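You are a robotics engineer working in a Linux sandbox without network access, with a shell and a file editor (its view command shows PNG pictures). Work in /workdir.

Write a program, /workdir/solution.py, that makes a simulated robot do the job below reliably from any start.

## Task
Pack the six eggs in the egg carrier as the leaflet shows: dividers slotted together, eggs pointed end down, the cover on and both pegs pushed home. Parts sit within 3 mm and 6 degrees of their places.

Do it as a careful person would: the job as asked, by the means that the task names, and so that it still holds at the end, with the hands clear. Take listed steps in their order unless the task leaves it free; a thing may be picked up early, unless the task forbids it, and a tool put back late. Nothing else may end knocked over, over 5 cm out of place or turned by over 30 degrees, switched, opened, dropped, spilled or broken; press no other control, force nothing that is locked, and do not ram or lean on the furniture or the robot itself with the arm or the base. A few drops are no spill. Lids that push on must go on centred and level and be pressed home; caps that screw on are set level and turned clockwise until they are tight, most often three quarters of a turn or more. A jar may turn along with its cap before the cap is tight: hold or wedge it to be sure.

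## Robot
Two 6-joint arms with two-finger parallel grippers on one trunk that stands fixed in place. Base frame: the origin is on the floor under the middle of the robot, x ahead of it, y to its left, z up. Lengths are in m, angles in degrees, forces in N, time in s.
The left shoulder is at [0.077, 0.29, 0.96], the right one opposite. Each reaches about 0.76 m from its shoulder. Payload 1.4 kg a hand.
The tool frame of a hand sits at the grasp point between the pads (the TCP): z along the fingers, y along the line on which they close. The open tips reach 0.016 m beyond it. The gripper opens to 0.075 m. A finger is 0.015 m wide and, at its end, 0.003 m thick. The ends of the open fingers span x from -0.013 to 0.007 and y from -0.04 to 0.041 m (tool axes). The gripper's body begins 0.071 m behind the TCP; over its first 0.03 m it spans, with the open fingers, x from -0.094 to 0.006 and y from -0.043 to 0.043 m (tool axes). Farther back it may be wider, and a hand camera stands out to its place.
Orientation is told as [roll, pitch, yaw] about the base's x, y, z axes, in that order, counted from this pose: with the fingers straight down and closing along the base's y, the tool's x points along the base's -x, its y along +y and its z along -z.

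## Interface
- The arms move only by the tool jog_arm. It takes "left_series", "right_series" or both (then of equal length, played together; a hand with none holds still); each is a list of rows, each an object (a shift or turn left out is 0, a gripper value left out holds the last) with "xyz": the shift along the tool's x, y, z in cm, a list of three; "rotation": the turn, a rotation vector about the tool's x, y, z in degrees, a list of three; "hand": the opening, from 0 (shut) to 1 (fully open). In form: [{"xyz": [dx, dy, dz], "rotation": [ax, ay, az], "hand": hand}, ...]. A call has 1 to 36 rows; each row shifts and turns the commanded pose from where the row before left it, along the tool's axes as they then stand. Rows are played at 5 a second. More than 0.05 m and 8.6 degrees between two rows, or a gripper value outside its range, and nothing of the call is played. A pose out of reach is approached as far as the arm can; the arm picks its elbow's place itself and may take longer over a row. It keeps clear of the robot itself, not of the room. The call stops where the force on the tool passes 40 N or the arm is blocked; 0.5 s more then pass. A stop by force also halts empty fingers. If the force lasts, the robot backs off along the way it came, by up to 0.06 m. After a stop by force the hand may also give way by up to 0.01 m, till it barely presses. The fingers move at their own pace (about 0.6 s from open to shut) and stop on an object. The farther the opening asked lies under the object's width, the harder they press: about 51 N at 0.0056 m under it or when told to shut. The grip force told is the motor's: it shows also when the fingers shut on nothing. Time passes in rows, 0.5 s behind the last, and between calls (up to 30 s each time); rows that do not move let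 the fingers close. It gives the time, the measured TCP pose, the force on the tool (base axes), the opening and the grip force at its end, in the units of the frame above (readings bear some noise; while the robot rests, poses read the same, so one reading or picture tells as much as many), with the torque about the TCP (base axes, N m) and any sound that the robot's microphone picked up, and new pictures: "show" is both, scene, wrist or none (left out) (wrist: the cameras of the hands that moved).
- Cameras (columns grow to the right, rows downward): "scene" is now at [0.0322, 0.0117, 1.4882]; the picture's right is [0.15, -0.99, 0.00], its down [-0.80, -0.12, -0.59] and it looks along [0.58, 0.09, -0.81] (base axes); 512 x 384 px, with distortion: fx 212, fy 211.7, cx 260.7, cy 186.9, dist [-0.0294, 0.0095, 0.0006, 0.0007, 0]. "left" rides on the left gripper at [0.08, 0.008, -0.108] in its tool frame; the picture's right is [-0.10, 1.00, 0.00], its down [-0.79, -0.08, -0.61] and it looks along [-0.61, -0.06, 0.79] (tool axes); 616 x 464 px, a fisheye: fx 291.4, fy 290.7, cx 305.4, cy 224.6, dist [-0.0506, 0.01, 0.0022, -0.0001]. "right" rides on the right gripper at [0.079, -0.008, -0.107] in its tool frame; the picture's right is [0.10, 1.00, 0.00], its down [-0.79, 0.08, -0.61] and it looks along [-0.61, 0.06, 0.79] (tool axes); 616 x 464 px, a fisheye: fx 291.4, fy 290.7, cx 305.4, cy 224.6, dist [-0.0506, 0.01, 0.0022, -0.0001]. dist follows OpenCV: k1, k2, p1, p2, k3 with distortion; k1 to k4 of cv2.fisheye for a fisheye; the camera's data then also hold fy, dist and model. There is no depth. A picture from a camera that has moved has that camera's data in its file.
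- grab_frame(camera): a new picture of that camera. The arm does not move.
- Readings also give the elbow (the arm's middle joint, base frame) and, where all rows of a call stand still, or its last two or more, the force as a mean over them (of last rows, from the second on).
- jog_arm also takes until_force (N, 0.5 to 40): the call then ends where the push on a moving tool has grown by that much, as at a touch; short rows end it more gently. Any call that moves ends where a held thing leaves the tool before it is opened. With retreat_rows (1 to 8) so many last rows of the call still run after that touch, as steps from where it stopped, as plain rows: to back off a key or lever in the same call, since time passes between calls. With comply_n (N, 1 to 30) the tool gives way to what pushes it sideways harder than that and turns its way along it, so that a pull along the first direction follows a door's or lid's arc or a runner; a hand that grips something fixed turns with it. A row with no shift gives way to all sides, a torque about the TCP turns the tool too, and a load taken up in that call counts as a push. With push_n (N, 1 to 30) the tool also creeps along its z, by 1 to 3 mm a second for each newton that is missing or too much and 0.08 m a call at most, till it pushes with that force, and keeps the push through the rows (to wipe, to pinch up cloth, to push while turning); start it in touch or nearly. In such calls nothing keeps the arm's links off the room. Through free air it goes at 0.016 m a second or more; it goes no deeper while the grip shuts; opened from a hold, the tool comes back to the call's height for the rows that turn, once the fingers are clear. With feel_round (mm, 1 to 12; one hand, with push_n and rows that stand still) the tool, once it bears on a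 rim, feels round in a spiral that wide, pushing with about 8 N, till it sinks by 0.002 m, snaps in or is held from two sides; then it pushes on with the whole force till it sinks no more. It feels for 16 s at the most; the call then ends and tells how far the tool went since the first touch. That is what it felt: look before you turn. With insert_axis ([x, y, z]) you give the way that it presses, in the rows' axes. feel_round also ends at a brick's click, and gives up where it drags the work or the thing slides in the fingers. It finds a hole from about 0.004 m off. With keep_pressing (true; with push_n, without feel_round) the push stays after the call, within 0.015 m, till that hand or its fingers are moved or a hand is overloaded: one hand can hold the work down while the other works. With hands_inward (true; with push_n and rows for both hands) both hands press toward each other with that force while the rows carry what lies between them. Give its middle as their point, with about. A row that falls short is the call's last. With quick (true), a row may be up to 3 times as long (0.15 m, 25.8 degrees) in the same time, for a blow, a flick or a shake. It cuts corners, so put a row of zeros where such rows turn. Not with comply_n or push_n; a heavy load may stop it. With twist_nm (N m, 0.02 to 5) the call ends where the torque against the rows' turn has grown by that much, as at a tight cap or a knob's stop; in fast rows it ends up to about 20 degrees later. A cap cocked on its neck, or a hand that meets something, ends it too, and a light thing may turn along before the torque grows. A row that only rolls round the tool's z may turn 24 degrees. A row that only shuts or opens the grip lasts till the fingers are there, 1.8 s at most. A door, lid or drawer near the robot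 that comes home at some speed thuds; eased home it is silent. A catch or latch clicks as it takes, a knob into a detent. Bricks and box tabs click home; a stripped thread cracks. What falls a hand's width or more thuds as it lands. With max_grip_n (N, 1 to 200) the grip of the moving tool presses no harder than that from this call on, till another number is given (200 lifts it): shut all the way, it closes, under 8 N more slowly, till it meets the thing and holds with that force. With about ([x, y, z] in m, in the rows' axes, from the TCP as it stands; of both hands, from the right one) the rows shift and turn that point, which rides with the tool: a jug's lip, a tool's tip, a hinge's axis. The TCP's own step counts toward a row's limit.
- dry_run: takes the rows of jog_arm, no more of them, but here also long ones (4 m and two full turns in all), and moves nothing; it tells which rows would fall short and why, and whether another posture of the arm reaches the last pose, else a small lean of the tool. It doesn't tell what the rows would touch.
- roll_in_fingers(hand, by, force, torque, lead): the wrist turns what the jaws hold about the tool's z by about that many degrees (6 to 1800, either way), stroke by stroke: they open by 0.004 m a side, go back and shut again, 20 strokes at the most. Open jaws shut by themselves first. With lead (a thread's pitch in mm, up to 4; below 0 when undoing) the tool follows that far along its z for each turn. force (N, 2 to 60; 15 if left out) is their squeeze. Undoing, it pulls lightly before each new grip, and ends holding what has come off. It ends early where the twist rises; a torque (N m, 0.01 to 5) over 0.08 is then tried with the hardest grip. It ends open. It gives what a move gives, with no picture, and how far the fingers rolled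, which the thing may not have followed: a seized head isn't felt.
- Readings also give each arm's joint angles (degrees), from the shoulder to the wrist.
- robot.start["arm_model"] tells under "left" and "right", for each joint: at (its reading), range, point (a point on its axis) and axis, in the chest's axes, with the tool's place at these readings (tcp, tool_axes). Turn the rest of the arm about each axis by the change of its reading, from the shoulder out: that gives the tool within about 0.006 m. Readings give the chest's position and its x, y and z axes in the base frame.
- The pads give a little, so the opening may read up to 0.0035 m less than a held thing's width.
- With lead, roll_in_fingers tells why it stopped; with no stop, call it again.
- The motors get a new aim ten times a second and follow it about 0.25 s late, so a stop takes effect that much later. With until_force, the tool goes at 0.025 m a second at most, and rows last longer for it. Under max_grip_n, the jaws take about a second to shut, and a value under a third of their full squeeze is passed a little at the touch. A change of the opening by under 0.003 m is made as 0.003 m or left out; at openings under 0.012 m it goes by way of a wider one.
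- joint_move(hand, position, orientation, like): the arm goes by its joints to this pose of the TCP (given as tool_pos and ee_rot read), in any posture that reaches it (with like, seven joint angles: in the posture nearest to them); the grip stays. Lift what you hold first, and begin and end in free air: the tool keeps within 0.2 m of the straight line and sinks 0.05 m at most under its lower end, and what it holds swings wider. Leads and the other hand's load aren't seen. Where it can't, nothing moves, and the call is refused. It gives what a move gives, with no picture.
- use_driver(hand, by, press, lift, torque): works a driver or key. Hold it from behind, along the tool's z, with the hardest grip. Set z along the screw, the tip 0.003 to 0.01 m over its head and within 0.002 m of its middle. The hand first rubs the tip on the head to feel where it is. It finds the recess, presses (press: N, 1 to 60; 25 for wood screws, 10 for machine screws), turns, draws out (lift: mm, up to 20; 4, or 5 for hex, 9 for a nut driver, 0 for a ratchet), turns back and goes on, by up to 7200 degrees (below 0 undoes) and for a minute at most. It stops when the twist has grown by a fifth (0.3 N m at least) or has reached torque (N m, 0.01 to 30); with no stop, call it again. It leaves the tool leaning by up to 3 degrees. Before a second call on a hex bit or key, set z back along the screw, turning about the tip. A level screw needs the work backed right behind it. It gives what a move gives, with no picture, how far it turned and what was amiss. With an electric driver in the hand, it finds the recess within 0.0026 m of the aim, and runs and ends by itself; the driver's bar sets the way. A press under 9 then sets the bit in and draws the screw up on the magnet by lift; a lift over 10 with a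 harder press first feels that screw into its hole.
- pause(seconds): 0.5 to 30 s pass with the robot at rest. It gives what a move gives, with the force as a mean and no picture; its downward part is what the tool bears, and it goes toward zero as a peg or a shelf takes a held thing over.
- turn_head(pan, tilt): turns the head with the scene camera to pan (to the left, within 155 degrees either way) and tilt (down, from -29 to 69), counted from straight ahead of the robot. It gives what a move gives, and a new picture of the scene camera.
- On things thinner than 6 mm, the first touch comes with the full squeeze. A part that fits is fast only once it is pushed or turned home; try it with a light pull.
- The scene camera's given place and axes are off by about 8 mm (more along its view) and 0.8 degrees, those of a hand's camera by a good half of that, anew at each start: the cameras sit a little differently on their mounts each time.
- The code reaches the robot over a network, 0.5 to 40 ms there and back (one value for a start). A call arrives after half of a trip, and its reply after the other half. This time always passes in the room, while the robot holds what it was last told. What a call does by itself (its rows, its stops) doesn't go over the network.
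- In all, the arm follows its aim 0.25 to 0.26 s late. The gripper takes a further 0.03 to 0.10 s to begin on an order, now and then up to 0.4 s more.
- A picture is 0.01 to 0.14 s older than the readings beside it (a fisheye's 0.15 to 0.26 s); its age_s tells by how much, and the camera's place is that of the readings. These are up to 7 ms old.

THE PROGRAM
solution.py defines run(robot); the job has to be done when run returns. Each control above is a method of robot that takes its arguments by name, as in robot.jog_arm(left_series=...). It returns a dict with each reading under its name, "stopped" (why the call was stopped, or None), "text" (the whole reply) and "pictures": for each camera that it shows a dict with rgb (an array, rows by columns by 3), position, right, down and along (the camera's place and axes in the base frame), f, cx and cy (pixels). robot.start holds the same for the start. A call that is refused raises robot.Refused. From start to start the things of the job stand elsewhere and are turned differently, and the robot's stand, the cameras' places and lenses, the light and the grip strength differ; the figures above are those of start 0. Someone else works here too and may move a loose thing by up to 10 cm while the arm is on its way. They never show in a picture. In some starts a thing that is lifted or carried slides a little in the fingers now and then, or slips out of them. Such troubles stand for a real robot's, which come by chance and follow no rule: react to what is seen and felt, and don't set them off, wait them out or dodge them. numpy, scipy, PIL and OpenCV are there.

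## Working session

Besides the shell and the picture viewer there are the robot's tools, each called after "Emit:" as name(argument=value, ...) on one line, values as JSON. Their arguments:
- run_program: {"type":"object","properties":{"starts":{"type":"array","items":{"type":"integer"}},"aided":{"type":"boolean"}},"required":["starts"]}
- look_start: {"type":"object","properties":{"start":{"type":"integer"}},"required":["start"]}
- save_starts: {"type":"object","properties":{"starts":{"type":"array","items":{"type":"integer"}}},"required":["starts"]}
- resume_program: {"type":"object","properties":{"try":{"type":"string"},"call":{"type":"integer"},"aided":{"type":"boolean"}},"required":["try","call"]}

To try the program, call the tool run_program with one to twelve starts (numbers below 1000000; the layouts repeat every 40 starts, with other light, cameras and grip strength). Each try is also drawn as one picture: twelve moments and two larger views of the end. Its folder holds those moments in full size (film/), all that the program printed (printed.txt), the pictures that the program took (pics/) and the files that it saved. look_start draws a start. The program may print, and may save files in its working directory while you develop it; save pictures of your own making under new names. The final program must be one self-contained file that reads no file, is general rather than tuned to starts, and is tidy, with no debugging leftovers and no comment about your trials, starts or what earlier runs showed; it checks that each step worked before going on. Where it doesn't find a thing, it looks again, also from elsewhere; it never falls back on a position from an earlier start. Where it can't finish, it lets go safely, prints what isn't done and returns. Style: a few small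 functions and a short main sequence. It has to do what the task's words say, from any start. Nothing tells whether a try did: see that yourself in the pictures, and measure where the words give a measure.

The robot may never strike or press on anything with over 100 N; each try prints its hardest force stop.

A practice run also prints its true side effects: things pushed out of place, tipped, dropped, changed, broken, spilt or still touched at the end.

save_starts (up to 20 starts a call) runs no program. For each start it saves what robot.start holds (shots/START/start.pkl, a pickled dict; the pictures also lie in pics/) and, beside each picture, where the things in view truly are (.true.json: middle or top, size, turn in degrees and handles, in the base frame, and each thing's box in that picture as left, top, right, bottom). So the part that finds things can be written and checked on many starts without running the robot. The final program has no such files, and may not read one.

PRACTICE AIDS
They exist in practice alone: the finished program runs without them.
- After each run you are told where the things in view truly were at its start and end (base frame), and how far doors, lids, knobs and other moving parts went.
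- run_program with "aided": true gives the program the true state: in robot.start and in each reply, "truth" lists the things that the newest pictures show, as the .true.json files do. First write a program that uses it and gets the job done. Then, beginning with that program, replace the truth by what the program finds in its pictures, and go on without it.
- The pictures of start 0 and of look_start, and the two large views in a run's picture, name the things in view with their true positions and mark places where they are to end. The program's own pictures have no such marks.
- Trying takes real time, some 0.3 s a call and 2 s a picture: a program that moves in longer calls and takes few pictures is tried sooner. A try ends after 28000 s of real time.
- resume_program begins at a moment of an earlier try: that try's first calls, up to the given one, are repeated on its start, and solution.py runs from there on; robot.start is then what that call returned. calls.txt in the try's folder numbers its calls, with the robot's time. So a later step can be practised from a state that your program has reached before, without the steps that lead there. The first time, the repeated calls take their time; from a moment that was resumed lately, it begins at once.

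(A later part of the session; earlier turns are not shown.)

```bash
cd /workdir; cat src/60_survey.py src/70_handling.py
```

```text
# ---------------------------------------------------------------- finding the parts

# Where the cameras go to see the whole table: x, y, height, yaw and pitch of the tool, and the opening.
LOOKOUTS = {
    "left": [(290, 420, 260, 0, 12, 75), (370, 400, 250, 0, 30, 20), (400, 160, 260, -10, 32, 45),
             (290, 130, 260, -10, 12, 20)],
    "right": [(280, -130, 260, 0, 10, 75), (400, -110, 260, 5, 34, 20), (400, -310, 250, 0, 34, 45),
              (290, -320, 260, 0, 12, 20)],
}


def scan(cell, arm, turned=0.0):
    """Pictures of an arm's half of the table."""
    cell.park(cell.other(arm))
    views = []
    for x, y, height, yaw, pitch, opening in LOOKOUTS[arm.side]:
        cell.travel(arm, flat(x, y, 0, height) @ aimed(yaw + turned, pitch), None if arm.held else opening)
        views += cell.look(arm)
    return views


def best_views(views, thing):
    return sorted(views, key=lambda view: -view.share(thing) ** 3 / norm(thing.middle - view.eye))


def confirm(views, thing, others, reach, slack):
    """Seeks a thing round its pose in the views that show it best; returns how well the best two agree."""
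    guess, best = thing.pose, (0.0, thing.pose)
    for first in best_views(views, thing)[:2]:
        thing.pose = guess
        score, pose = locate(first, thing, reach, 180, others, slack), thing.pose
        if score > 0.5:
            seconds = [view for view in best_views(views, thing) if view is not first][:2]
            again = [locate(view, thing.copy(), 4 * slack[0], 8, others, slack) for view in seconds]
            best = max(best, ((score + max(again)) / 2, pose), key=lambda option: option[0])
        if best[0] > 0.8:
            break
    thing.pose = best[1]
    return best[0]


def discover(views, name, shape, count, others=(), slack=(3.0, 0.8)):
    """Up to so many things of a shape that the views show, and that are not among the others."""
    found, size = [], min(1.3 * shape.radius, 130)
    for x, y in spots(views, shape, size)[:2 * count + 5]:
        thing = Thing(name, shape, flat(x, y))
        if any(other.shape is not TRAY and other.distance(thing.middle[None])[0] < 3 for other in others):
            continue
        if any(other.shape is TRAY and other.distance(apply(thing.pose, np.zeros((1, 3))))[0] < 1 for other in others):
            thing.pose = shift(z=EGG_SEAT) @ thing.pose
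        found.append((confirm(views, thing, others, 0.6 * size, slack), thing))
        chosen = []
        for score, thing in sorted(found, key=lambda option: -option[0]):
            if score > 0.62 and all(other.distance(thing.middle[None])[0] > 3 for _, other in chosen):
                chosen.append((score, thing))
        if sum(score > 0.8 for score, _ in chosen) >= count:
            break
    return [thing for _, thing in chosen[:count]] if found else []


def calibrate(cell, views, reach, slack):
    """Finds both arms' joint offsets from pictures of the large things; returns whether that went well."""
    sightings, things = [], [thing for thing in cell.things if 50 < thing.shape.radius < 200]
    for view, thing in product(views, things):
        trial = thing.copy()
        if view.share(trial) > 0.6 and norm(trial.middle - view.eye) < 700:
            if locate(view, trial, reach, reach / 4, cell.things, slack) > 0.75:
                sightings.append((view, thing, inv(view.pose) @ trial.pose))
    if len({view.arm for view, _, _ in sightings}) < 2:
        return False
    misfits = fit_offsets([cell.left, cell.right], things, sightings)
    for view in views:
        view.refresh()
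    return np.percentile(misfits, 70) < 4


def find(cell, views, name, shape, count, slack=(3.0, 0.8)):
    """Adds so many things of a shape to the cell; takes more pictures from other angles while some are missing."""
    for turned in (-30, 30, None):
        cell.things += discover(views, name, shape, count - len(cell.all(name)), cell.things, slack)
        if len(cell.all(name)) == count:
            return cell.all(name)[0]
        if turned is None:
            raise Failed(f"{len(cell.all(name))} of {count} found: {name}")
        views += scan(cell, cell.left, turned) + scan(cell, cell.right, turned)


def survey(cell):
    """Calibrates the cameras and the arms, and finds every part."""
    views = []
    for arm in cell.arms:
        own = scan(cell, arm)
        arm.white = measure_table_colour(own)
        fit_mount(arm, own)
        views += own
    for view in views:
        view.refresh()
    cell.carrier = find(cell, views, "carrier", CARRIER, 1, (10, 3))
    for arm in cell.arms[::-1]:
        cell.park(cell.other(arm))
        for azimuth in (-70, 70):
            cell.watch(arm, cell.carrier.middle, bearing(arm, cell.carrier.middle) + azimuth, 80)
            views += cell.look(arm)
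    calibrate(cell, views, 50, (10, 3))
    cell.cover = find(cell, views, "cover", COVER, 1)
    cell.tray = find(cell, views, "tray", TRAY, 1)
    cell.rack = find(cell, views, "rack", FULL_RACK, 1)
    if not calibrate(cell, views, 16, (5, 1.5)):
        raise Failed("the pictures do not agree with the arms' readings")
    cell.rack.shape = RACK
    cell.dividers = [Thing("divider", shape, place, cell.rack) for shape, place in RACK_SLOTS]
    cell.things += cell.dividers
    find(cell, views, "egg", EGG, 6)
    find(cell, views, "peg", PEG, 2)


def look_round(cell, place):
    """Two pictures of a place from the nearer hand that is free."""
    arm = min(cell.free_arms(), key=lambda arm: norm(place - arm.root))
    cell.park(cell.other(arm))
    views = []
    for azimuth in (-30, 30):
        cell.watch(arm, place, bearing(arm, place) + azimuth, 65, 330)
        views += cell.look(arm)
    return views


def is_gone(cell, views, thing):
    """Whether the views show a thing's place clearly, and the thing is not there."""
    views = [view for view in views if norm(thing.middle - view.eye) < 480 and view.share(thing) > 0.9
             and len(view.outline(thing, cell.things)[0]) > 0.8 * len(view.outline(thing)[0])]
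    return bool(views) and all(locate(view, thing.copy(), 12, 8, cell.things, (3, 0.8)) < 0.5 for view in views)


def refind(cell, lost):
    """Seeks a thing that is not where it was, and all else that turns out to be gone: first nearby, then all over."""
    views = look_round(cell, lost.middle)
    missing = [lost] + [thing for thing in cell.things[1:] if thing is not lost and thing.bearer is None
                        and is_gone(cell, views, thing)]
    for turned in (0, 30, None):
        for thing in sorted(missing, key=lambda thing: -thing.shape.radius):
            others = [other for other in cell.things if other not in missing and other.bearer not in missing]
            for found in discover(views, thing.name, thing.shape, 1, others):
                flipped = thing.shape.symmetry == 180 and found.pose[:3, 0] @ thing.pose[:3, 0] < 0
                thing.bearer, thing.local = None, found.pose @ turn("z", 180.0 * flipped)
                missing.remove(thing)
        if lost not in missing:
            return
        if turned is None:
            raise Failed(f"the {lost.name} cannot be found")
        views += [view for arm in cell.arms for view in scan(cell, arm, turned)]


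# ---------------------------------------------------------------- picking and putting

PAD = np.array([-2.0, 0.0, 8.0])


class Lost(Failed):
    """A thing is not where it was believed to be."""

    def __init__(self, thing):
        super().__init__(f"the {thing.name} is not where it was")
        self.thing = thing.original


def grips(point, orientations):
    """Tool poses that put the middle of the pads on a point."""
    return shift(*point) @ orientations @ shift(*-PAD)


def shallow(thing, eye):
    """Whether a small thing is seen so flatly that its place on the ground cannot be told."""
    return thing.shape.radius < 30 and (eye - thing.middle)[2] < 0.47 * norm(eye - thing.middle)


def see(cell, view, thing, reach, least=0.5):
    """Updates a thing's pose from a view. What a hand holds can only slide and turn between the pads.

    One picture tells a small thing's distance badly, so that changes only as far as it has also moved sideways.
    """
    start, middle = thing.pose, thing.middle
    if isinstance(thing.bearer, Arm):
        plane = thing.bearer.pose @ shift(*PAD) @ turn("x", 90.0)
        score = locate(view, thing, reach, 0 if thing.shape.radius < 30 else reach, cell.things, (0.4, 0.4), plane)
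    elif shallow(thing, view.eye):
        score = locate(view, thing, reach, 0, cell.things, frame=shift(*middle - view.eye) @ view.pose)
    else:
        score = locate(view, thing, reach, 30 * reach / thing.shape.radius, cell.things)
    if score < least:
        thing.pose = start
        raise Lost(thing)
    if thing.shape.radius < 30:
        moved, ray = thing.middle - middle, (thing.middle - view.eye) / norm(thing.middle - view.eye)
        most = 0.7 + 2 * norm(np.cross(moved, ray))
        thing.pose = shift(*ray * (np.clip(moved @ ray, -most, most) - moved @ ray)) @ thing.pose


def hidden(blocker, thing, pose, eye):
    """How much of a thing at a pose lies behind the blocker."""
    sights = apply(pose @ shift(*thing.shape.middle), corners((-10, -10, -10), (10, 10, 20), (2, 2, 2)))
    return blocker.hides(sights, eye).mean()


def picking_cost(cell, arm, thing, grasps, opening):
    """What each grasp costs. The hand should not reach far past the thing, where the leaflet leans."""
    tools = thing.pose @ grasps
    x, _, z = np.moveaxis(apply(tools, np.concatenate(fingers(opening) + HOUSINGS)[::3]), -1, 0)
    beyond = (x - 0.45 * (z - TABLE)).max(-1) - max(thing.middle[0] + 30, cell.tray.middle[0] + 150)
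    unseen = np.array([hidden(cell.deck, thing, thing.pose, eye) for eye in (tools @ arm.mount)[:, :3, 3]])
    return cell.cost(arm, tools, opening, [thing.original], 40) + np.maximum(beyond, 0) / 3 + 40 * unseen


def choose(cell, arm, thing, grasps, seats, openings, penalty=0.0):
    """The cheapest grasp and seat in the carrier for a thing, after their cost. Both are relative poses.

    The penalty may depend on the seat (rows) and the grasp (columns).
    """
    if arm.held:
        grasps, costs = inv(thing.local)[None], np.zeros((len(seats), 1))
    else:
        costs = np.zeros((len(seats), 1)) + picking_cost(cell, arm, thing, grasps, openings[0]) + penalty
    able = costs < costs.min() + 25
    tools = cell.carrier.pose @ seats[:, None] @ grasps
    costs[able] += cell.cost(arm, tools[able], openings[1], [thing.original], 50)
    for i, j in zip(*np.nonzero(able & (costs < costs[able].min() + 5))):
        costs[i, j] += 5 * hidden(cell.carrier, thing, cell.carrier.pose @ seats[i], (tools[i, j] @ arm.mount)[:3, 3])
    seat, grasp = np.unravel_index(np.where(able, costs, np.inf).argmin(), costs.shape)
    return costs[seat, grasp], arm, grasps[grasp], seats[seat]


def cheapest(plans, thing):
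    cost, *plan = min(plans, key=lambda plan: plan[0])
    if cost >= 1000:
        raise Failed(f"the {thing.name} or its place is out of reach")
    return plan


def approach(cell, arm, thing, grasp, opening):
    """Brings the open fingers round a thing, guided by the hand's camera."""
    landmark = thing.bearer if thing.name == "divider" and thing.bearer else thing
    cell.park(cell.other(arm))
    if shallow(thing, (thing.pose @ grasp @ arm.mount)[:3, 3]):
        cell.watch(arm, thing.middle, None, 55, 210)
        see(cell, *cell.look(arm), thing, 22)
    cell.travel(arm, raised(thing.pose @ grasp, 50.0), opening)
    see(cell, *cell.look(arm), landmark, 22)
    for lift in (22.0, 0.0, 0.0, 0.0):
        arm.slide(raised(thing.pose @ grasp, lift), within=0.6 + lift / 20)
        see(cell, *cell.look(arm), landmark, 6, 0.35)
        if norm((inv(thing.pose @ grasp) @ arm.pose)[:3, 3] * (0.5, 1, 0.5)) < 0.9:
            break


def grab(arm, thing, grasp, widths, force):
    """Closes the fingers on a thing that is between them; they have to end up between the two widths apart."""
    opening = arm.width
    arm.relax()
    arm.shut(force)
    if not widths[0] < arm.width < widths[1]:
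        withdraw(arm, max(opening, 16))
        raise Lost(thing)
    thing.taken_from = thing.pose
    arm.hold(thing)
    thing.local = shift(y=-apply(thing.local @ grasp, PAD[None])[0, 1]) @ thing.local
    thing.local = squared(thing.local) if thing.shape is not EGG else thing.local


def take(cell, arm, thing, grasp, widths, force, opening):
    approach(cell, arm, thing, grasp, opening)
    grab(arm, thing, grasp, widths, force)


def squared(local):
    """A flat-sided thing's pose in the hand once the pads have turned it parallel to them."""
    axes = np.concatenate([local[:3, :3].T, -local[:3, :3].T])
    axis = axes[axes[:, 1].argmax()]
    twist = Rotation.align_vectors([(0, 1, 0)], [axis])[0].as_rotvec(degrees=True)
    return shift(*PAD) @ to_pose(np.r_[0, 0, 0, twist]) @ shift(*-PAD) @ local


def withdraw(arm, opening, bearer=None, lift=45.0):
    """Lets go and lifts the hand clear."""
    arm.relax()
    arm.open(opening, bearer)
    arm.slide(shift(z=lift) @ arm.pose, step=7, tries=0)


def inspect(cell, arm, thing, observer, reach):
    """Sees where the carrier stands and how a thing sits; the observer's camera adds a view from the side."""
    carrier, views = cell.carrier, cell.look(*filter(None, (arm, observer)))
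    first, second = (thing, carrier) if thing.shape is COVER else (carrier, thing)
    see(cell, views[0], first, reach)
    freedom = {carrier: (carrier.pose, np.array([2, 2, 2, 0.5, 0.5, 1])), thing: (thing.pose, np.full(6, reach / 16 if observer else 0.2))}
    if observer:
        twin = first.copy()
        locate(views[1], twin, 10, 2, cell.things, (2.5, 0.7))
        views[1].pose = first.pose @ inv(twin.pose) @ views[1].pose
        freedom[views[1]] = carrier.pose, np.repeat([2, 0.5], 3)
    if len(views[-1].outline(second, cell.things)[0]) > 30:
        if reach > 5 or views[-1].agreement(second, cell.things) < 0.4:
            see(cell, views[-1], second, reach, 0.3)
    fit(views, freedom, cell.things)


def follow(cell, arm, goals, observer):
    """Takes the held thing through goals that are relative to the carrier. Backs out if it is blocked."""
    thing, passed = arm.held, []

    def tool_for(goal):
        return cell.carrier.pose @ goal @ inv(thing.local)

    try:
        for goal in goals:
            arm.slide(tool_for(goal), step=4, within=0.6, most=8)
            inspect(cell, arm, thing, observer, 5)
            error = between(arm.pose, tool_for(goal))
            if max(norm(error[:3]), norm(error[3:])) > 4:
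                break
            passed.append(goal)
    finally:
        if len(passed) < len(goals):
            arm.relax()
            for goal in passed[::-1] or goals[:1]:
                arm.slide(tool_for(goal), tries=0)
    return len(passed) == len(goals)


def put(cell, arm, seat, way, opening, observer=None, doubt=(0.0, 0.0, 0.0)):
    """Seats the held thing. The seat is relative to the carrier, and the way to it is a list of offsets from the seat.

    If the thing is blocked, the way is tried again a little to either side, by steps of the doubt.
    """
    thing = arm.held
    cell.park(cell.other(arm))
    cell.travel(arm, shift(z=15.0) @ cell.carrier.pose @ seat @ way[0] @ inv(thing.local))
    if observer:
        cell.watch(observer, thing.middle - (0, 0, 30), None, 35, 250)
    for side in (0, 1, -1, 2, -2):
        inspect(cell, arm, thing, observer, 16)
        if follow(cell, arm, seat @ shift(*side * np.array(doubt)) @ np.array(way), observer):
            withdraw(arm, opening, cell.carrier)
            return inspect(cell, arm, thing, observer, 8)
    raise Failed(f"the {thing.name} does not go into its place")


def sits(thing, seat, arm):
    """Whether a thing is in its seat as far as the arm's camera can tell, that is, across its line of sight."""
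    centre = shift(*thing.shape.middle)
    error = to_step(inv(seat @ centre) @ thing.local @ centre)
    error *= (thing.name != "divider", 1, 1, 1, 1, thing.shape is not EGG)
    ray = (inv(thing.pose @ centre) @ arm.pose @ arm.mount)[:3, 3]
    return norm(np.cross(error[:3], ray / norm(ray))) < 2.8 and norm(error[:3]) < 7 and norm(error[3:]) < 5


def approve(cell, arm, thing, seat):
    """Marks a thing as done if the arm's camera has seen it in its seat, or does so from another side."""
    for turned in (-40, 40, None):
        if sits(thing, seat, arm):
            thing.seated, thing.local = True, thing.local if thing.shape is COVER else seat
            return
        if turned is None:
            raise Failed(f"the {thing.name} does not sit right")
        cell.park(cell.other(arm))
        cell.watch(arm, thing.middle, bearing(arm, thing.middle) + turned, 55, 220)
        inspect(cell, arm, thing, None, 8)
```

```bash
cd /workdir; cat src/80_steps.py src/90_main.py
```

```text
# ---------------------------------------------------------------- the steps of the job

def drag_plans(cell):
    """Ways for the carrier (as poses, with a cost) to a free place between the tray and the cover, lying crosswise."""
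    carrier, (tray_x, tray_y, _) = cell.carrier, cell.tray.middle
    start = np.r_[carrier.pose[:2, 3], heading(carrier.pose)]
    outline = carrier.shape.points[carrier.shape.points[:, 2] < 45][::6] + (0, 0, 5)
    ticks, plans = np.linspace(0, 1, 25)[:, None], []
    for dx, dy, yaw in product((0, 25), (0, 25, 50), (-115, -90, -65, 65, 90, 115)):
        way = np.array([max(tray_x - 35, 330) + dx, max(tray_y + 240, 0) + dy, yaw]) - start
        way[2] = (way[2] + 180) % 360 - 180
        for pace in ((1, 1, 1), (0.5, 0.5, 2.5), (2, 0.4, 2), (0.4, 2, 2), (2, 2, 0.5))[:5 * (abs(way[2]) < 110)]:
            poses = flat(*(start + way * ticks ** np.array(pace)).T)
            gaps = cell.distance(apply(poses, outline), [carrier, *cell.riders(carrier)]).min(1)
            cost = 60 / max(gaps[3:].min() - 4, 0.01) + (dx + dy) / 15 + abs(abs(yaw) - 90) / 8 + abs(way[2]) / 60
            plans.append((cost + 0.2 * (pace != (1, 1, 1)), poses))
    return sorted(plans, key=lambda plan: plan[0])[:12]


def plan_drag(cell):
    """The best arm, grasp of a post, the post's width in that grasp and way for the carrier."""
    best = (1000, None)
    for (cost, poses), arm, end, yaw in product(drag_plans(cell), cell.free_arms(), (98, -98), range(0, 360, 90)):
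        for pitch in (0, 15, 28, 40):
            grasp, width = grips((end, 0, 92), aimed(yaw, pitch)), 10 if yaw % 180 else 28
            total = cost + pitch / 20 + arm.strain(np.r_[poses, shift(z=55.0) @ poses[[0, -1]]] @ grasp).max()
            if total < best[0]:
                best = total, (arm, grasp, width, poses)
    if best[1] is None:
        raise Failed("the carrier cannot be brought within reach")
    return best[1]


def bring_carrier(cell):
    """Slides the carrier by a post to where both hands reach all of it."""
    arm, grasp, width, poses = plan_drag(cell)
    if norm(between(poses[0], poses[-1]) * (1, 1, 1, 0, 0, 2)) < 30:
        return
    take(cell, arm, cell.carrier, grasp, (width - 4, width + 2), 40, width + 26)
    height = shift(z=cell.carrier.pose[2, 3] - TABLE)
    for pose in poses[2::2]:
        arm.slide(height @ pose @ inv(cell.carrier.local), step=12, tries=0, most=20)
    withdraw(arm, width + 26)
    cell.carrier.pose = level(cell.carrier.pose)
    see(cell, *cell.look(arm), cell.carrier, 16)


def either_way(seat):
    return seat @ turn("z", np.array([0.0, 180.0]))


def plan_divider(cell, divider, seat):
    """The tool's way out of the rack (relative to the divider there), the divider's pose in the hand, and its seat.

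    Far dividers are only reached with the hand rolled. One that cannot lean that far jams in its slot,
    so it is swung up about the rack's edge till its overhanging corner prises it out against the table.
    """
    arm, asides = cell.left, (0,) if divider.shape is LONG else (14, -14)
    yaw, pitch, roll, aside = options((0, 180), (0, 10, 20), range(-26, 27), asides)
    lean, hinge = np.clip(roll, -SLOT_PLAY, SLOT_PLAY), shift(-44.4 * np.sign(aside))
    swing, held = -39 * np.sign(aside) * (roll != lean), grips((aside, 0, 21), aimed(0, pitch, roll - lean))
    ways = np.array([turn("z", yaw) @ turn("x", lean) @ shift(z=lift) @ hinge @ turn("y", swing * i / 12) @ inv(hinge) @ held
                     for i, lift in [(i, 0) for i in range(13)] + [(12, lift) for lift in range(4, 37, 4)]])
    upright = turn("z", yaw) @ grips((aside, 0, 21), aimed(0, pitch))
    costs = np.maximum(arm.strain(divider.pose @ ways).max(0), cell.cost(arm, divider.pose @ ways[12], 3, [divider]))
    costs = costs + 1.5 * np.abs(roll) + np.abs(swing) / 5 + pitch / 5 + [
        cell.cost(arm, cell.carrier.pose @ flip @ upright, 14, [divider], 60) for flip in either_way(seat)]
    flip, best = np.unravel_index(costs.argmin(), costs.shape)
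    return cheapest([(costs.min(), ways[:, best], inv(upright[best]), either_way(seat)[flip])], divider)


def draw_divider(cell, arm, divider, way, in_hand):
    """Takes a divider out of the rack. The fingers come down nearly shut, so that they cannot catch the rails."""
    approach(cell, arm, divider, shift(z=5.0) @ way[0], 22)
    arm.open(8)
    arm.slide(divider.pose @ way[0], step=3, tries=3)
    grab(arm, divider, way[0], (0.8, 5.8), 12)
    divider.local = in_hand
    arm.play(shift(*arm.pose[:3, 3] - (divider.taken_from @ way[0])[:3, 3]) @ divider.taken_from @ way)
    arm.shut(40)


def fit_divider(cell):
    """Takes the next divider from the rack and slots it into the carrier."""
    slot, divider = next((slot, divider) for slot, divider in enumerate(cell.dividers) if not divider.seated)
    arm, (way, in_hand, seat) = cell.left, plan_divider(cell, divider, DIVIDER_SEATS[slot])
    if not arm.held:
        draw_divider(cell, arm, divider, way, in_hand)
    if divider.shape is LONG:
        across = np.sign(np.sin(2 * np.radians(heading(cell.carrier.pose) - bearing(cell.right, cell.carrier.middle))))
        way = [shift(z=z) @ turn("z", across * swing) for z, swing in ((45, 35), (29, 15), (29, 0), (-1.5, 0))]
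    else:
        way = [shift(x, 0, z) @ turn("y", tilt)
               for x, z, tilt in ((-2.5, 36, 6), (-2.5, 25.5, 6), (0.7, 25.5, 6), (0.5, 17, 0), (0, -1.5, 0))]
    put(cell, arm, seat, way, 14, cell.right, (0.6, 0.8, 0))
    approve(cell, cell.right, divider, seat)


def plan_egg(cell, arm, egg, cup):
    plans, seats = [], cup @ turn("z", np.arange(0, 360, 7.5))
    yaw = bearing(arm, egg.middle) - heading(egg.pose) + np.arange(-90, 91, 15)
    for pitch in (12, 22, 30, 37, 43):
        grasps = grips((0, 0, 31), aimed(yaw, pitch)) @ shift(-1.5, 0, -3.0)
        costs = picking_cost(cell, arm, egg, grasps, 60)
        plans.append(choose(cell, arm, egg, grasps[[costs.argmin()]], seats, (60, 45), pitch / 15))
    return min(plans, key=lambda plan: plan[0])


def pack_egg(cell):
    """Stands an egg in the farthest empty cup as it stood before, pointed end down."""
    cup = max(cell.vacant("egg", EGG_SEATS), key=lambda cup: norm((cell.carrier.pose @ cup)[:3, 3] - cell.right.root))
    eggs = {arm: arm.held or min(cell.loose("egg"), key=lambda egg: norm(egg.middle - arm.root) + norm(egg.middle - cell.carrier.middle))
            for arm in [arm for arm in cell.arms if arm.held] or cell.arms}
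    arm, grasp, seat = cheapest([plan_egg(cell, arm, egg, cup) for arm, egg in eggs.items()], cell.loose("egg")[0])
    if not arm.held:
        take(cell, arm, eggs[arm], grasp, (38, 46), 12, 60)
        arm.slide(shift(z=20.0) @ arm.pose, step=7, tries=0)
    put(cell, arm, seat, shift(z=np.array([42, 12, 0.0])), 47)
    approve(cell, arm, eggs[arm], seat)


def plan_cover(cell):
    yaw, pitch = options((0, 180), (0, 10, 20, -10))
    grasps, seats = grips((0, 0, 46), aimed(yaw, pitch)), either_way(COVER_SEAT)
    return cheapest([choose(cell, cell.left, cell.cover, grasps, seats, (40, 35), np.abs(pitch) / 10)], cell.cover)


def fit_cover(cell):
    """Lowers the cover over the posts."""
    arm, grasp, seat = plan_cover(cell)
    if not arm.held:
        take(cell, arm, cell.cover, grasp, (12, 18), 45, 40)
        arm.slide(shift(z=25.0) @ arm.pose, tries=0)
    put(cell, arm, seat, shift(z=np.array([66, 40, 33, 22, -1.0])), 35, cell.right, (1.3, 0, 0))
    approve(cell, cell.right, cell.cover, seat)
    cell.carrier.shape = closed_shape(cell.cover.local)
    cell.things = [thing for thing in cell.things if thing.bearer is not cell.carrier]


def peg_grasps(askew, pitches):
    """Grasps of a peg's head, across it or lengthwise above the shank, and a penalty for each."""
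    side, askew, pitch = options((0, 90, 180, 270), askew, pitches)
    lengthwise = side % 180 > 0
    height = 3.5 + 5.5 * lengthwise + 10 * np.sin(np.radians(pitch)) + 7.6 * np.cos(np.radians(pitch))
    grasps = grips((-17 + lengthwise, 0, height), aimed(side + askew, pitch))
    return grasps, 2 * lengthwise + np.abs(askew) / 4 + (pitch / 20) ** 2


def plan_entry(cell, peg, entry):
    grasps, penalty = peg_grasps((0,), (0, 12, 22))
    arms = [peg.bearer] if peg.bearer in cell.arms else cell.arms
    return min((choose(cell, arm, peg, grasps, entry[None], (34, 24), penalty) for arm in arms), key=lambda plan: plan[0])


def plan_relay(cell, peg, entry):
    """A way to lay the peg on the cover such that one of the hands can put it in from there."""
    x, y, yaw = options((-50, 50), (-42, 42), range(0, 360, 30))
    seats = shift(x, y, 78.0) @ turn("z", yaw)
    grasps, penalty = peg_grasps((0, -14, 14, -28, 28), (0, 12, 22, 32, 42, 51))
    later = np.array([[plan_entry(cell, peg.copy(cell.carrier.pose @ seat @ inv(peg.pose)), entry)[0]] for seat in seats])
    arms = [peg.bearer] if peg.bearer in cell.arms else cell.arms
    return min((choose(cell, arm, peg, grasps, seats, (38, 26), penalty + later) for arm in arms), key=lambda plan: plan[0])


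def enter_peg(cell, peg, entry):
    """Puts a peg's tip through a post. One that lies awkwardly is first laid on the cover and taken anew."""
    for relay in (True, False)[int(plan_entry(cell, peg, entry)[0] < 20):]:
        plan = plan_relay if relay else plan_entry
        arm, grasp, seat = cheapest([plan(cell, peg, entry)], peg)
        if not arm.held:
            take(cell, arm, peg, grasp, (10, 20), 25, 36)
            arm.slide(raised(arm.pose, 25.0), step=7, tries=0)
            arm, _, seat = cheapest([plan(cell, peg, entry)], peg)
        way = [(0, 14), (0, 0.5)] if relay else [(-24, 12), (-22, 0.5), (-10, 0.3), (0, 0)]
        put(cell, arm, seat, [shift(x, 0, z) for x, z in way], arm.width + 8, None, (0, 0.7, 0.3))


def plan_pinch(cell, peg, home):
    yaw, pitch = options((90, 270), (0, 10, 20, 30))
    height = 14 + 10 * np.sin(np.radians(pitch)) + 7.6 * np.cos(np.radians(pitch))
    pinches = home @ grips((-15, 0, height), aimed(yaw, pitch))
    costs = np.array([cell.cost(arm, cell.carrier.pose @ pinches, 74, [peg], 45) + pitch / 10 for arm in cell.arms])
    arm, best = np.unravel_index(costs.argmin(), costs.shape)
    return cheapest([(costs.min(), cell.arms[arm], pinches[best])], peg)


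def push_peg_home(cell, peg, home):
    """Squeezes the peg's head against its post, so that the carrier is not pushed about."""
    arm, pinch = plan_pinch(cell, peg, home)
    for _ in range(3):
        approach(cell, arm, cell.carrier, pinch, 75)
        arm.shut(60)
        span = arm.width
        withdraw(arm, span + 20)
        if 24 < span < 29.5:
            peg.local = home
            inspect(cell, arm, peg, None, 8)
            return approve(cell, arm, peg, home)
        pinch = shift(z=2.0 if span > 24 else -2.0) @ pinch
    raise Lost(peg)


def fit_peg(cell):
    """Puts the next peg into the post that suits it best, and pushes it home."""
    peg = min(cell.loose("peg"), key=lambda peg: (peg.bearer is None, norm(peg.middle - cell.right.root)))
    seats = cell.vacant("peg", PEG_SEATS)
    begun = [seat for seat in seats if norm(between(cell.carrier.pose @ seat @ shift(-9.0), peg.pose) * (1, 1, 1, 0.5, 0.5, 0.5)) < 14]
    seat = begun[0] if begun else min(seats, key=lambda seat: plan_entry(cell, peg, seat @ shift(-15.0))[0])
    if peg.bearer in cell.arms or not begun:
        enter_peg(cell, peg, seat @ shift(-15.0))
    push_peg_home(cell, peg, seat)


# ---------------------------------------------------------------- the job

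STEPS = [("finding the parts", survey), ("bringing the carrier near", bring_carrier),
         *[(f"divider {n} of 3", fit_divider) for n in (1, 2, 3)], *[(f"egg {n} of 6", pack_egg) for n in range(1, 7)],
         ("the cover", fit_cover), *[(f"peg {n} of 2", fit_peg) for n in (1, 2)]]


def recover(cell, trouble):
    """Lifts the hands clear and finds out anew where things are."""
    lost = trouble.thing if isinstance(trouble, Lost) else None
    for arm in cell.arms:
        if arm.has_dropped() or arm.held is cell.carrier:
            lost = arm.held
            withdraw(arm, arm.span + 12)
        elif arm.pose[2, 3] < TABLE + 130:
            arm.relax()
            arm.slide(raised(arm.pose, 40.0), step=7, tries=0)
    if lost and lost.bearer not in cell.arms:
        refind(cell, lost)
    if lost is cell.carrier:
        bring_carrier(cell)


def complete(cell, step):
    """Does a step; after trouble it looks again and takes the step up from where things then are."""
    trouble = None
    for _ in range(5):
        try:
            if trouble:
                recover(cell, trouble)
            return step(cell)
        except Failed as new:
            trouble = new
    raise trouble
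```

```bash
cd /workdir; cat src/10_geometry.py src/20_shapes.py
```

```text
"""Packs six eggs in the egg carrier: dividers, eggs, cover, pegs.

Lengths are in mm and angles in degrees. A pose is a 4 x 4 matrix in the base frame.
"""
from itertools import product

import cv2
import numpy as np
from scipy.optimize import least_squares
from scipy.spatial.transform import Rotation

TABLE = 740.0


class Failed(Exception):
    """A step that could not be done."""


# ---------------------------------------------------------------- poses

def shift(x=0.0, y=0.0, z=0.0):
    """Pose(s) shifted by x, y, z."""
    offset = np.stack(np.broadcast_arrays(x, y, z), -1)
    pose = np.tile(np.eye(4), offset.shape[:-1] + (1, 1))
    pose[..., :3, 3] = offset
    return pose


def turn(axis, angle):
    """Pose(s) turned about the axis "x", "y" or "z"."""
    i, j = {"x": (1, 2), "y": (2, 0), "z": (0, 1)}[axis]
    angle = np.radians(angle)
    pose = np.tile(np.eye(4), angle.shape + (1, 1))
    pose[..., i, i] = pose[..., j, j] = np.cos(angle)
    pose[..., j, i], pose[..., i, j] = np.sin(angle), -np.sin(angle)
    return pose


def to_pose(step):
    """Pose of a shift and a rotation vector."""
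    pose = shift(*step[:3])
    pose[:3, :3] = Rotation.from_rotvec(step[3:], degrees=True).as_matrix()
    return pose


def to_step(pose):
    """Shift and rotation vector of a pose."""
    return np.r_[pose[:3, 3], Rotation.from_matrix(pose[:3, :3]).as_rotvec(degrees=True)]


def nudged(pose, step):
    """The pose shifted and turned in place by a step that is given in base axes."""
    result = to_pose(np.r_[0, 0, 0, step[3:]]) @ pose
    result[:3, 3] = pose[:3, 3] + step[:3]
    return result


def between(a, b):
    """The step(s) that nudge pose(s) a into pose(s) b."""
    turned = Rotation.from_matrix((b @ inv(a))[..., :3, :3]).as_rotvec(degrees=True)
    return np.concatenate([b[..., :3, 3] - a[..., :3, 3], turned], -1)


def apply(pose, points):
    """Points carried by pose(s)."""
    return points @ np.swapaxes(pose[..., :3, :3], -1, -2) + pose[..., None, :3, 3]


def heading(pose):
    return np.degrees(np.arctan2(pose[..., 1, 0], pose[..., 0, 0]))


def flat(x, y, yaw=0.0, height=0.0):
    """Pose(s) lying level on the table."""
    return shift(x, y, TABLE + height) @ turn("z", yaw)


inv, norm = np.linalg.inv, np.linalg.norm
DOWN = turn("y", 180.0)


# ---------------------------------------------------------------- kinematics

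UPPER_ARM, FOREARM, WRIST, TOOL = 264.0, (245.0, 60.0), 74.0, shift(44.0, 0.0, 166.5)


def links(root, q):
    """Poses of the elbow, the wrist and the tool for joints q = (pan, shoulder, elbow, pitch, roll, spin)."""
    pan, shoulder, elbow, pitch, roll, spin = np.moveaxis(q, -1, 0)
    a = shift(*root) @ turn("z", pan) @ shift(20.0) @ turn("y", shoulder) @ shift(z=UPPER_ARM)
    b = a @ turn("y", elbow - 90) @ shift(FOREARM[0], 0.0, FOREARM[1])
    c = b @ turn("y", pitch - 90) @ shift(z=-WRIST) @ turn("x", roll) @ turn("z", spin) @ DOWN @ TOOL
    return a, b, c


def forward(root, q):
    return links(root, q)[2]


def inverse(root, tool):
    """Joints for tool pose(s), and the reach that is left (below 0: too far, the arm stops short)."""
    wrist = tool @ inv(DOWN @ TOOL)
    x, y, z = np.moveaxis(wrist[..., :3, 3] - root, -1, 0)
    pan = np.degrees(np.arctan2(y, x))
    local = turn("z", -pan) @ wrist
    lean = np.arctan2(local[..., 0, 2], local[..., 2, 2])
    roll = np.arcsin(np.clip(-local[..., 1, 2], -1, 1))
    spin = np.arctan2(local[..., 1, 0], local[..., 1, 1])
    out, up = np.hypot(x, y) - 20 + WRIST * np.sin(lean), z + WRIST * np.cos(lean)
    fore, crank = np.hypot(*FOREARM), np.arctan2(*FOREARM[::-1])
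    spare = UPPER_ARM + fore - np.hypot(out, up)
    span = np.minimum(np.hypot(out, up), UPPER_ARM + fore - 0.4)
    bend = np.arccos(np.clip((span ** 2 - UPPER_ARM ** 2 - fore ** 2) / (2 * UPPER_ARM * fore), -1, 1))
    shoulder = np.arccos(np.clip(up / span, -1, 1)) - np.arctan2(fore * np.sin(bend), UPPER_ARM + fore * np.cos(bend))
    elbow = bend + crank
    angles = np.degrees([shoulder, elbow, lean + np.pi - shoulder - elbow, roll, spin])
    return np.stack([pan, *angles], -1), spare


# ---------------------------------------------------------------- shapes

# Mean and spread of (log red/green, log green/blue, log green), relative to the table top.
COLOURS = {
    "wood": ((0.125, 0.22, -0.3), (0.06, 0.095, 0.9)),
    "egg": ((0.29, 0.27, -0.4), (0.07, 0.10, 0.7)),
    "red": ((0.75, 0.0, -1.0), (0.25, 0.20, 1.0)),
    "brown": ((0.27, 0.04, -1.0), (0.12, 0.11, 0.6)),
    "dark": ((0.05, -0.04, -1.1), (0.30, 0.14, 0.55)),
}


def along(line, spacing):
    """Evenly spaced points on a polyline, and its direction at each."""
    points, directions = [], []
    for a, b in zip(np.array(line[:-1], float), np.array(line[1:], float)):
        count = max(1, round(norm(b - a) / spacing))
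        points.append(a + (np.arange(count)[:, None] + 0.5) / count * (b - a))
        directions.append(np.tile((b - a) / norm(b - a), (count, 1)))
    return np.concatenate(points), np.concatenate(directions)


def mirrored(items, signs=((1, 1), (1, -1), (-1, 1), (-1, -1))):
    """Polylines or boxes (pairs of corners) together with their mirror images in x and y."""
    return [np.array(item, float) * (sx, sy, 1) for item in items for sx, sy in signs]


def circle(x, y, z, radius):
    return [(x + radius * np.cos(a), y + radius * np.sin(a), z) for a in np.linspace(0, 2 * np.pi, 21)]


def block(x, y, bottom, top):
    """The edges of one quarter of a centred box."""
    return [[(0, y, z), (x, y, z), (x, 0, z)] for z in (bottom, top)] + [[(x, y, bottom), (x, y, top)]]


class Shape:
    """A part's edges, and boxes that fill it. The origin is the middle of its underside."""

    rounding = 0.0

    def __init__(self, colour, lines, boxes, spacing=4.0, symmetry=180):
        self.colour, self.lines, self.symmetry = colour, lines, symmetry
        self.points, self.directions = map(np.concatenate, zip(*(along(line, spacing) for line in lines)))
        self.boxes = np.unique(np.sort(np.array(boxes, float), axis=1), axis=0)
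        self.middle = (self.points.min(0) + self.points.max(0)) / 2
        self.radius = norm(self.points[:, :2], axis=1).max()

    def edges(self, eye):
        return self.points, self.directions


class EggShape:
    """An egg standing on its pointed end; its only edge is its outline."""

    colour, symmetry, rounding, radius, middle = "egg", 0, 21.5, 21.5, np.array([0.0, 0.0, 29.0])
    boxes = np.array([[(0.0, 0.0, 23.0), (0.0, 0.0, 34.5)]])

    def __init__(self):
        polar, around = np.arccos(np.linspace(-0.999, 0.999, 3000)), np.arange(3000) * np.pi * (3 - 5 ** 0.5)
        self.points = self.surface(polar, around)
        normals = np.cross(self.surface(polar, around + 1e-4) - self.points,
                           self.surface(polar + 1e-4, around) - self.points)
        self.normals = normals / norm(normals, axis=1, keepdims=True)

    @staticmethod
    def surface(polar, around):
        radius = 21.45 * np.sin(polar) ** 0.87 * (1 - 0.08 * np.cos(polar))
        return np.stack([radius * np.cos(around), radius * np.sin(around), 28 * (1 - np.cos(polar))], -1)

    def edges(self, eye):
        rays = (self.points - eye) / norm(self.points - eye, axis=1, keepdims=True)
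        grazing = np.abs((rays * self.normals).sum(1)) < 0.03
        return self.points[grazing], np.cross(self.normals[grazing], rays[grazing])


class PegShape(Shape):
    """A peg with its tip along x. The head's edges are rounded, so where they show depends on the eye."""

    centre, half, fillet = np.array([-16.0, 0.0, 10.0]), np.array([9.0, 7.0, 10.0]), 2.2

    def __init__(self):
        (x, y, z), inset = self.half - self.fillet, self.half - 0.3 * self.fillet
        shank = [[(-7, 6.1, height), (18, 6.1, height), (25, 3.5, height), (25, 0, height)] for height in (0, 7)]
        lines = [line + self.centre for line in mirrored(block(x, y, -z, z))] + mirrored(shank, ((1, 1), (1, -1)))
        boxes = [(self.centre - inset, self.centre + inset), ((-8, -6, 0), (18, 6, 7)), ((18, -3.5, 0), (25, 3.5, 7))]
        super().__init__("red", lines, boxes, 2.0, 360)

    def edges(self, eye):
        outward = np.sign(self.points - self.centre) * (1 - np.abs(self.directions)) / 2 ** 0.5
        grazing = np.cross(self.directions, self.points - eye)
        grazing /= norm(grazing, axis=1, keepdims=True)
        lean = (grazing * outward).sum(1, keepdims=True)
        bulge = np.where(np.abs(lean) > 0.707, grazing * np.sign(lean), outward)
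        return self.points + self.fillet * bulge * (self.points[:, :1] < -7), self.directions


def divider_shape(half):
    ends = [[(half, 1.5, z), (half, 1.5, 23.5 - z)] for z in (1.5, 3)]
    return Shape("dark", mirrored(block(half, 1.5, 0, 23.5) + ends), [((-half, -1.5, 0), (half, 1.5, 23.5))])


def closed_shape(cover):
    """The carrier with the cover on it; the cover's pose is relative to the carrier."""
    return Shape("wood", CARRIER.lines + [apply(cover, line) for line in COVER.lines],
                 [*CARRIER.boxes, *apply(cover, COVER.boxes), ((-93, -62.5, 20), (93, 62.5, 71))])


def rack_shape(slots):
    """The rack with dividers standing in the given slots."""
    lines = mirrored(block(44.4, 71.7, 0, 7.4)) + [circle(0, y, 8, 3) for y in (-66, 66)]
    boxes = [((-44.4, -71.7, 0), (44.4, 71.7, 7.4))]
    for y, side in product((-50, 0, 50), (-1, 1)):
        lines += [[(-44.4, y + side * edge, 16.9), (44.4, y + side * edge, 16.9)] for edge in (3.6, 6.6)]
        boxes += [((-44.4, y + side * 3.6, 0), (44.4, y + side * 6.6, 16.9))]
    for shape, place in slots:
        lines += [apply(place, line) for line in shape.lines]
        boxes += list(apply(place, shape.boxes))
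    return Shape("dark", lines, boxes, symmetry=360)


EGG_SEAT, SLOT_PLAY = 6.0, 11.0
CUPS = [(x, y) for x in (-62, 0, 62) for y in (-31, 31)]
CARRIER = Shape(
    "wood",
    mirrored([[(0, 69.2, 44), (102.4, 69.2, 44), (102.4, 14, 44)], [(0, 69.2, 0), (102.4, 69.2, 0), (102.4, 0, 0)],
              [(102.4, 69.2, 0), (102.4, 69.2, 44)], [(38, 62.1, 44), (93.1, 62.1, 44), (93.1, 14, 44)],
              [(38, 62, 20), (93, 62, 20), (93, 8, 20)]] + [[(0, 62.1, z), (24, 62.1, z)] for z in (20, 44)]
             + [[(x, 14, 44), (x, 14, 96), (x, 9, 102), (x, 0, 102)] for x in (93, 103)]
             + [[(x, 0, 77.3), (x, 7, 77.3), (x, 7, 88.4), (x, 0, 88.4)] for x in (93, 103)])
    + [circle(x, y, 20, 17.5) for x, y in CUPS],
    mirrored([((-102.4, -69.2, 0), (102.4, 69.2, 20)), ((-102.4, 62, 0), (102.4, 69.2, 44)),
              ((93, -69.2, 0), (102.4, 69.2, 44)), ((93, -14, 44), (103, 14, 77.3)), ((93, 7, 44), (103, 14, 96)),
              ((93, -9, 88.4), (103, 9, 102))]))
COVER = Shape(
    "wood",
    mirrored(block(126, 70, 27, 34) + block(44.3, 8, 34, 55.5)
             + [[(91.5, 0, 34), (91.5, 15.5, 34), (104.5, 15.5, 34), (104.5, 0, 34)],
                [(0, 70, 0), (103, 70, 0), (103, 70, 27)]]),
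    mirrored([((-126, -70, 27), (126, 70, 34)), ((-44.3, -8, 34), (44.3, 8, 55.5)), ((-103, 62, 0), (103, 70, 27))]))
TRAY = Shape("brown", mirrored(block(110, 70, 0, 15)), [((-110, -70, 0), (110, 70, 15))])
DECK = Shape("dark", mirrored(block(163, 400, 700, 864)), [((-163, -400, 700), (163, 400, 864))])
EGG, PEG, LONG, SHORT = EggShape(), PegShape(), divider_shape(92), divider_shape(61)
RACK_SLOTS = [(LONG, shift(0, -50, 8)), (SHORT, shift(0, 0, 8)), (SHORT, shift(0, 50, 8))]
RACK, FULL_RACK = rack_shape([]), rack_shape(RACK_SLOTS)

# Where the parts belong, relative to the carrier.
DIVIDER_SEATS = [shift(z=20.0), shift(31, 0, 20) @ turn("z", 90.0), shift(-31, 0, 20) @ turn("z", 90.0)]
EGG_SEATS = [shift(x, y, EGG_SEAT) for x, y in CUPS]
COVER_SEAT = shift(z=44.0)
PEG_SEATS = [shift(96, 0, 78) @ turn("z", 180.0), shift(-96, 0, 78)]

# A finger's outer front edge and inner rear edge in the tool frame, with y counted from its pad.
FINGER_FRONT = [(6, 3.1, 14.5), (6, 5.4, 2), (6, 7.6, -11), (6, 14.7, -28), (6, 21.4, -44)]
FINGER_REAR = [(-7.1, 0.3, 14.5), (-15.4, 0.2, 5), (-24.6, 0.6, -5), (-33.6, 1.3, -15), (-42.7, 1.9, -25)]


def finger_surface(sections):
    """Points on a stretch of finger whose cross sections are given as (z, x of the rear edge, thickness)."""
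    rings = [[(6, 0, z), (6, thick, z), (rear, thick, z), (rear, 0, z)]
             for z, rear, thick in [sections[0], *along(sections, 7.5)[0]]]
    return np.concatenate([np.r_[ring, along(ring[1:3], 9)[0], along(ring[2:], 9)[0]] for ring in rings])


BLADE = finger_surface([(15.6, -8.5, 3), (14.5, -8.5, 3.1), (2, -18.2, 5.4), (-11, -30, 7.6), (-28, -45.5, 14.7)])
HEEL = finger_surface([(-28, -46, 15.5), (-36, -55, 20), (-43, -70, 23), (-47.5, -93, 28), (-70, -93, 28)])


def finger(points, width, sign):
    return (np.asarray(points, float) + (0, width / 2, 0)) * (1, sign, 1)


def fingers(width):
    return [finger(part, width, sign) for part in (BLADE, HEEL) for sign in (1, -1)]


class Thing:
    """A part. It stands on the table, or moves with its bearer: a hand or another part."""

    def __init__(self, name, shape, pose, bearer=None):
        self.name, self.shape, self.bearer, self.local = name, shape, bearer, pose
        self.original, self.seated, self.taken_from = self, False, None

    @property
    def pose(self):
        return self.local if self.bearer is None else self.bearer.pose @ self.local

    @pose.setter
    def pose(self, pose):
        self.local = pose if self.bearer is None else inv(self.bearer.pose) @ pose

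    def ride(self, bearer):
        pose, self.bearer = self.pose, bearer
        self.pose = pose

    def copy(self, move=np.eye(4)):
        """A stand-in to try out another pose with."""
        twin = Thing(self.name, self.shape, move @ self.pose)
        twin.original = self.original
        return twin

    @property
    def middle(self):
        return apply(self.pose, self.shape.middle[None])[0]

    def distance(self, points):
        """How far each point is from the part."""
        local = apply(inv(self.pose), points)[..., None, :]
        outside = np.maximum(self.shape.boxes[:, 0] - local, local - self.shape.boxes[:, 1])
        return (norm(np.maximum(outside, 0), axis=-1) + np.minimum(outside.max(-1), 0)).min(-1) - self.shape.rounding

    def hides(self, points, eye):
        """Which points cannot be seen from the eye for this part."""
        local, eye = apply(inv(self.pose), points)[:, None], apply(inv(self.pose), eye[None])
        grow = 0.95 * self.shape.rounding - 0.2
        near = (self.shape.boxes[:, 0] - grow - local) / (eye - local + 1e-9)
        far = (self.shape.boxes[:, 1] + grow - local) / (eye - local + 1e-9)
        enter, leave = np.minimum(near, far).max(2), np.maximum(near, far).min(2)
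        return ((enter < leave) & (leave > 0) & (enter < 1)).any(1)
```

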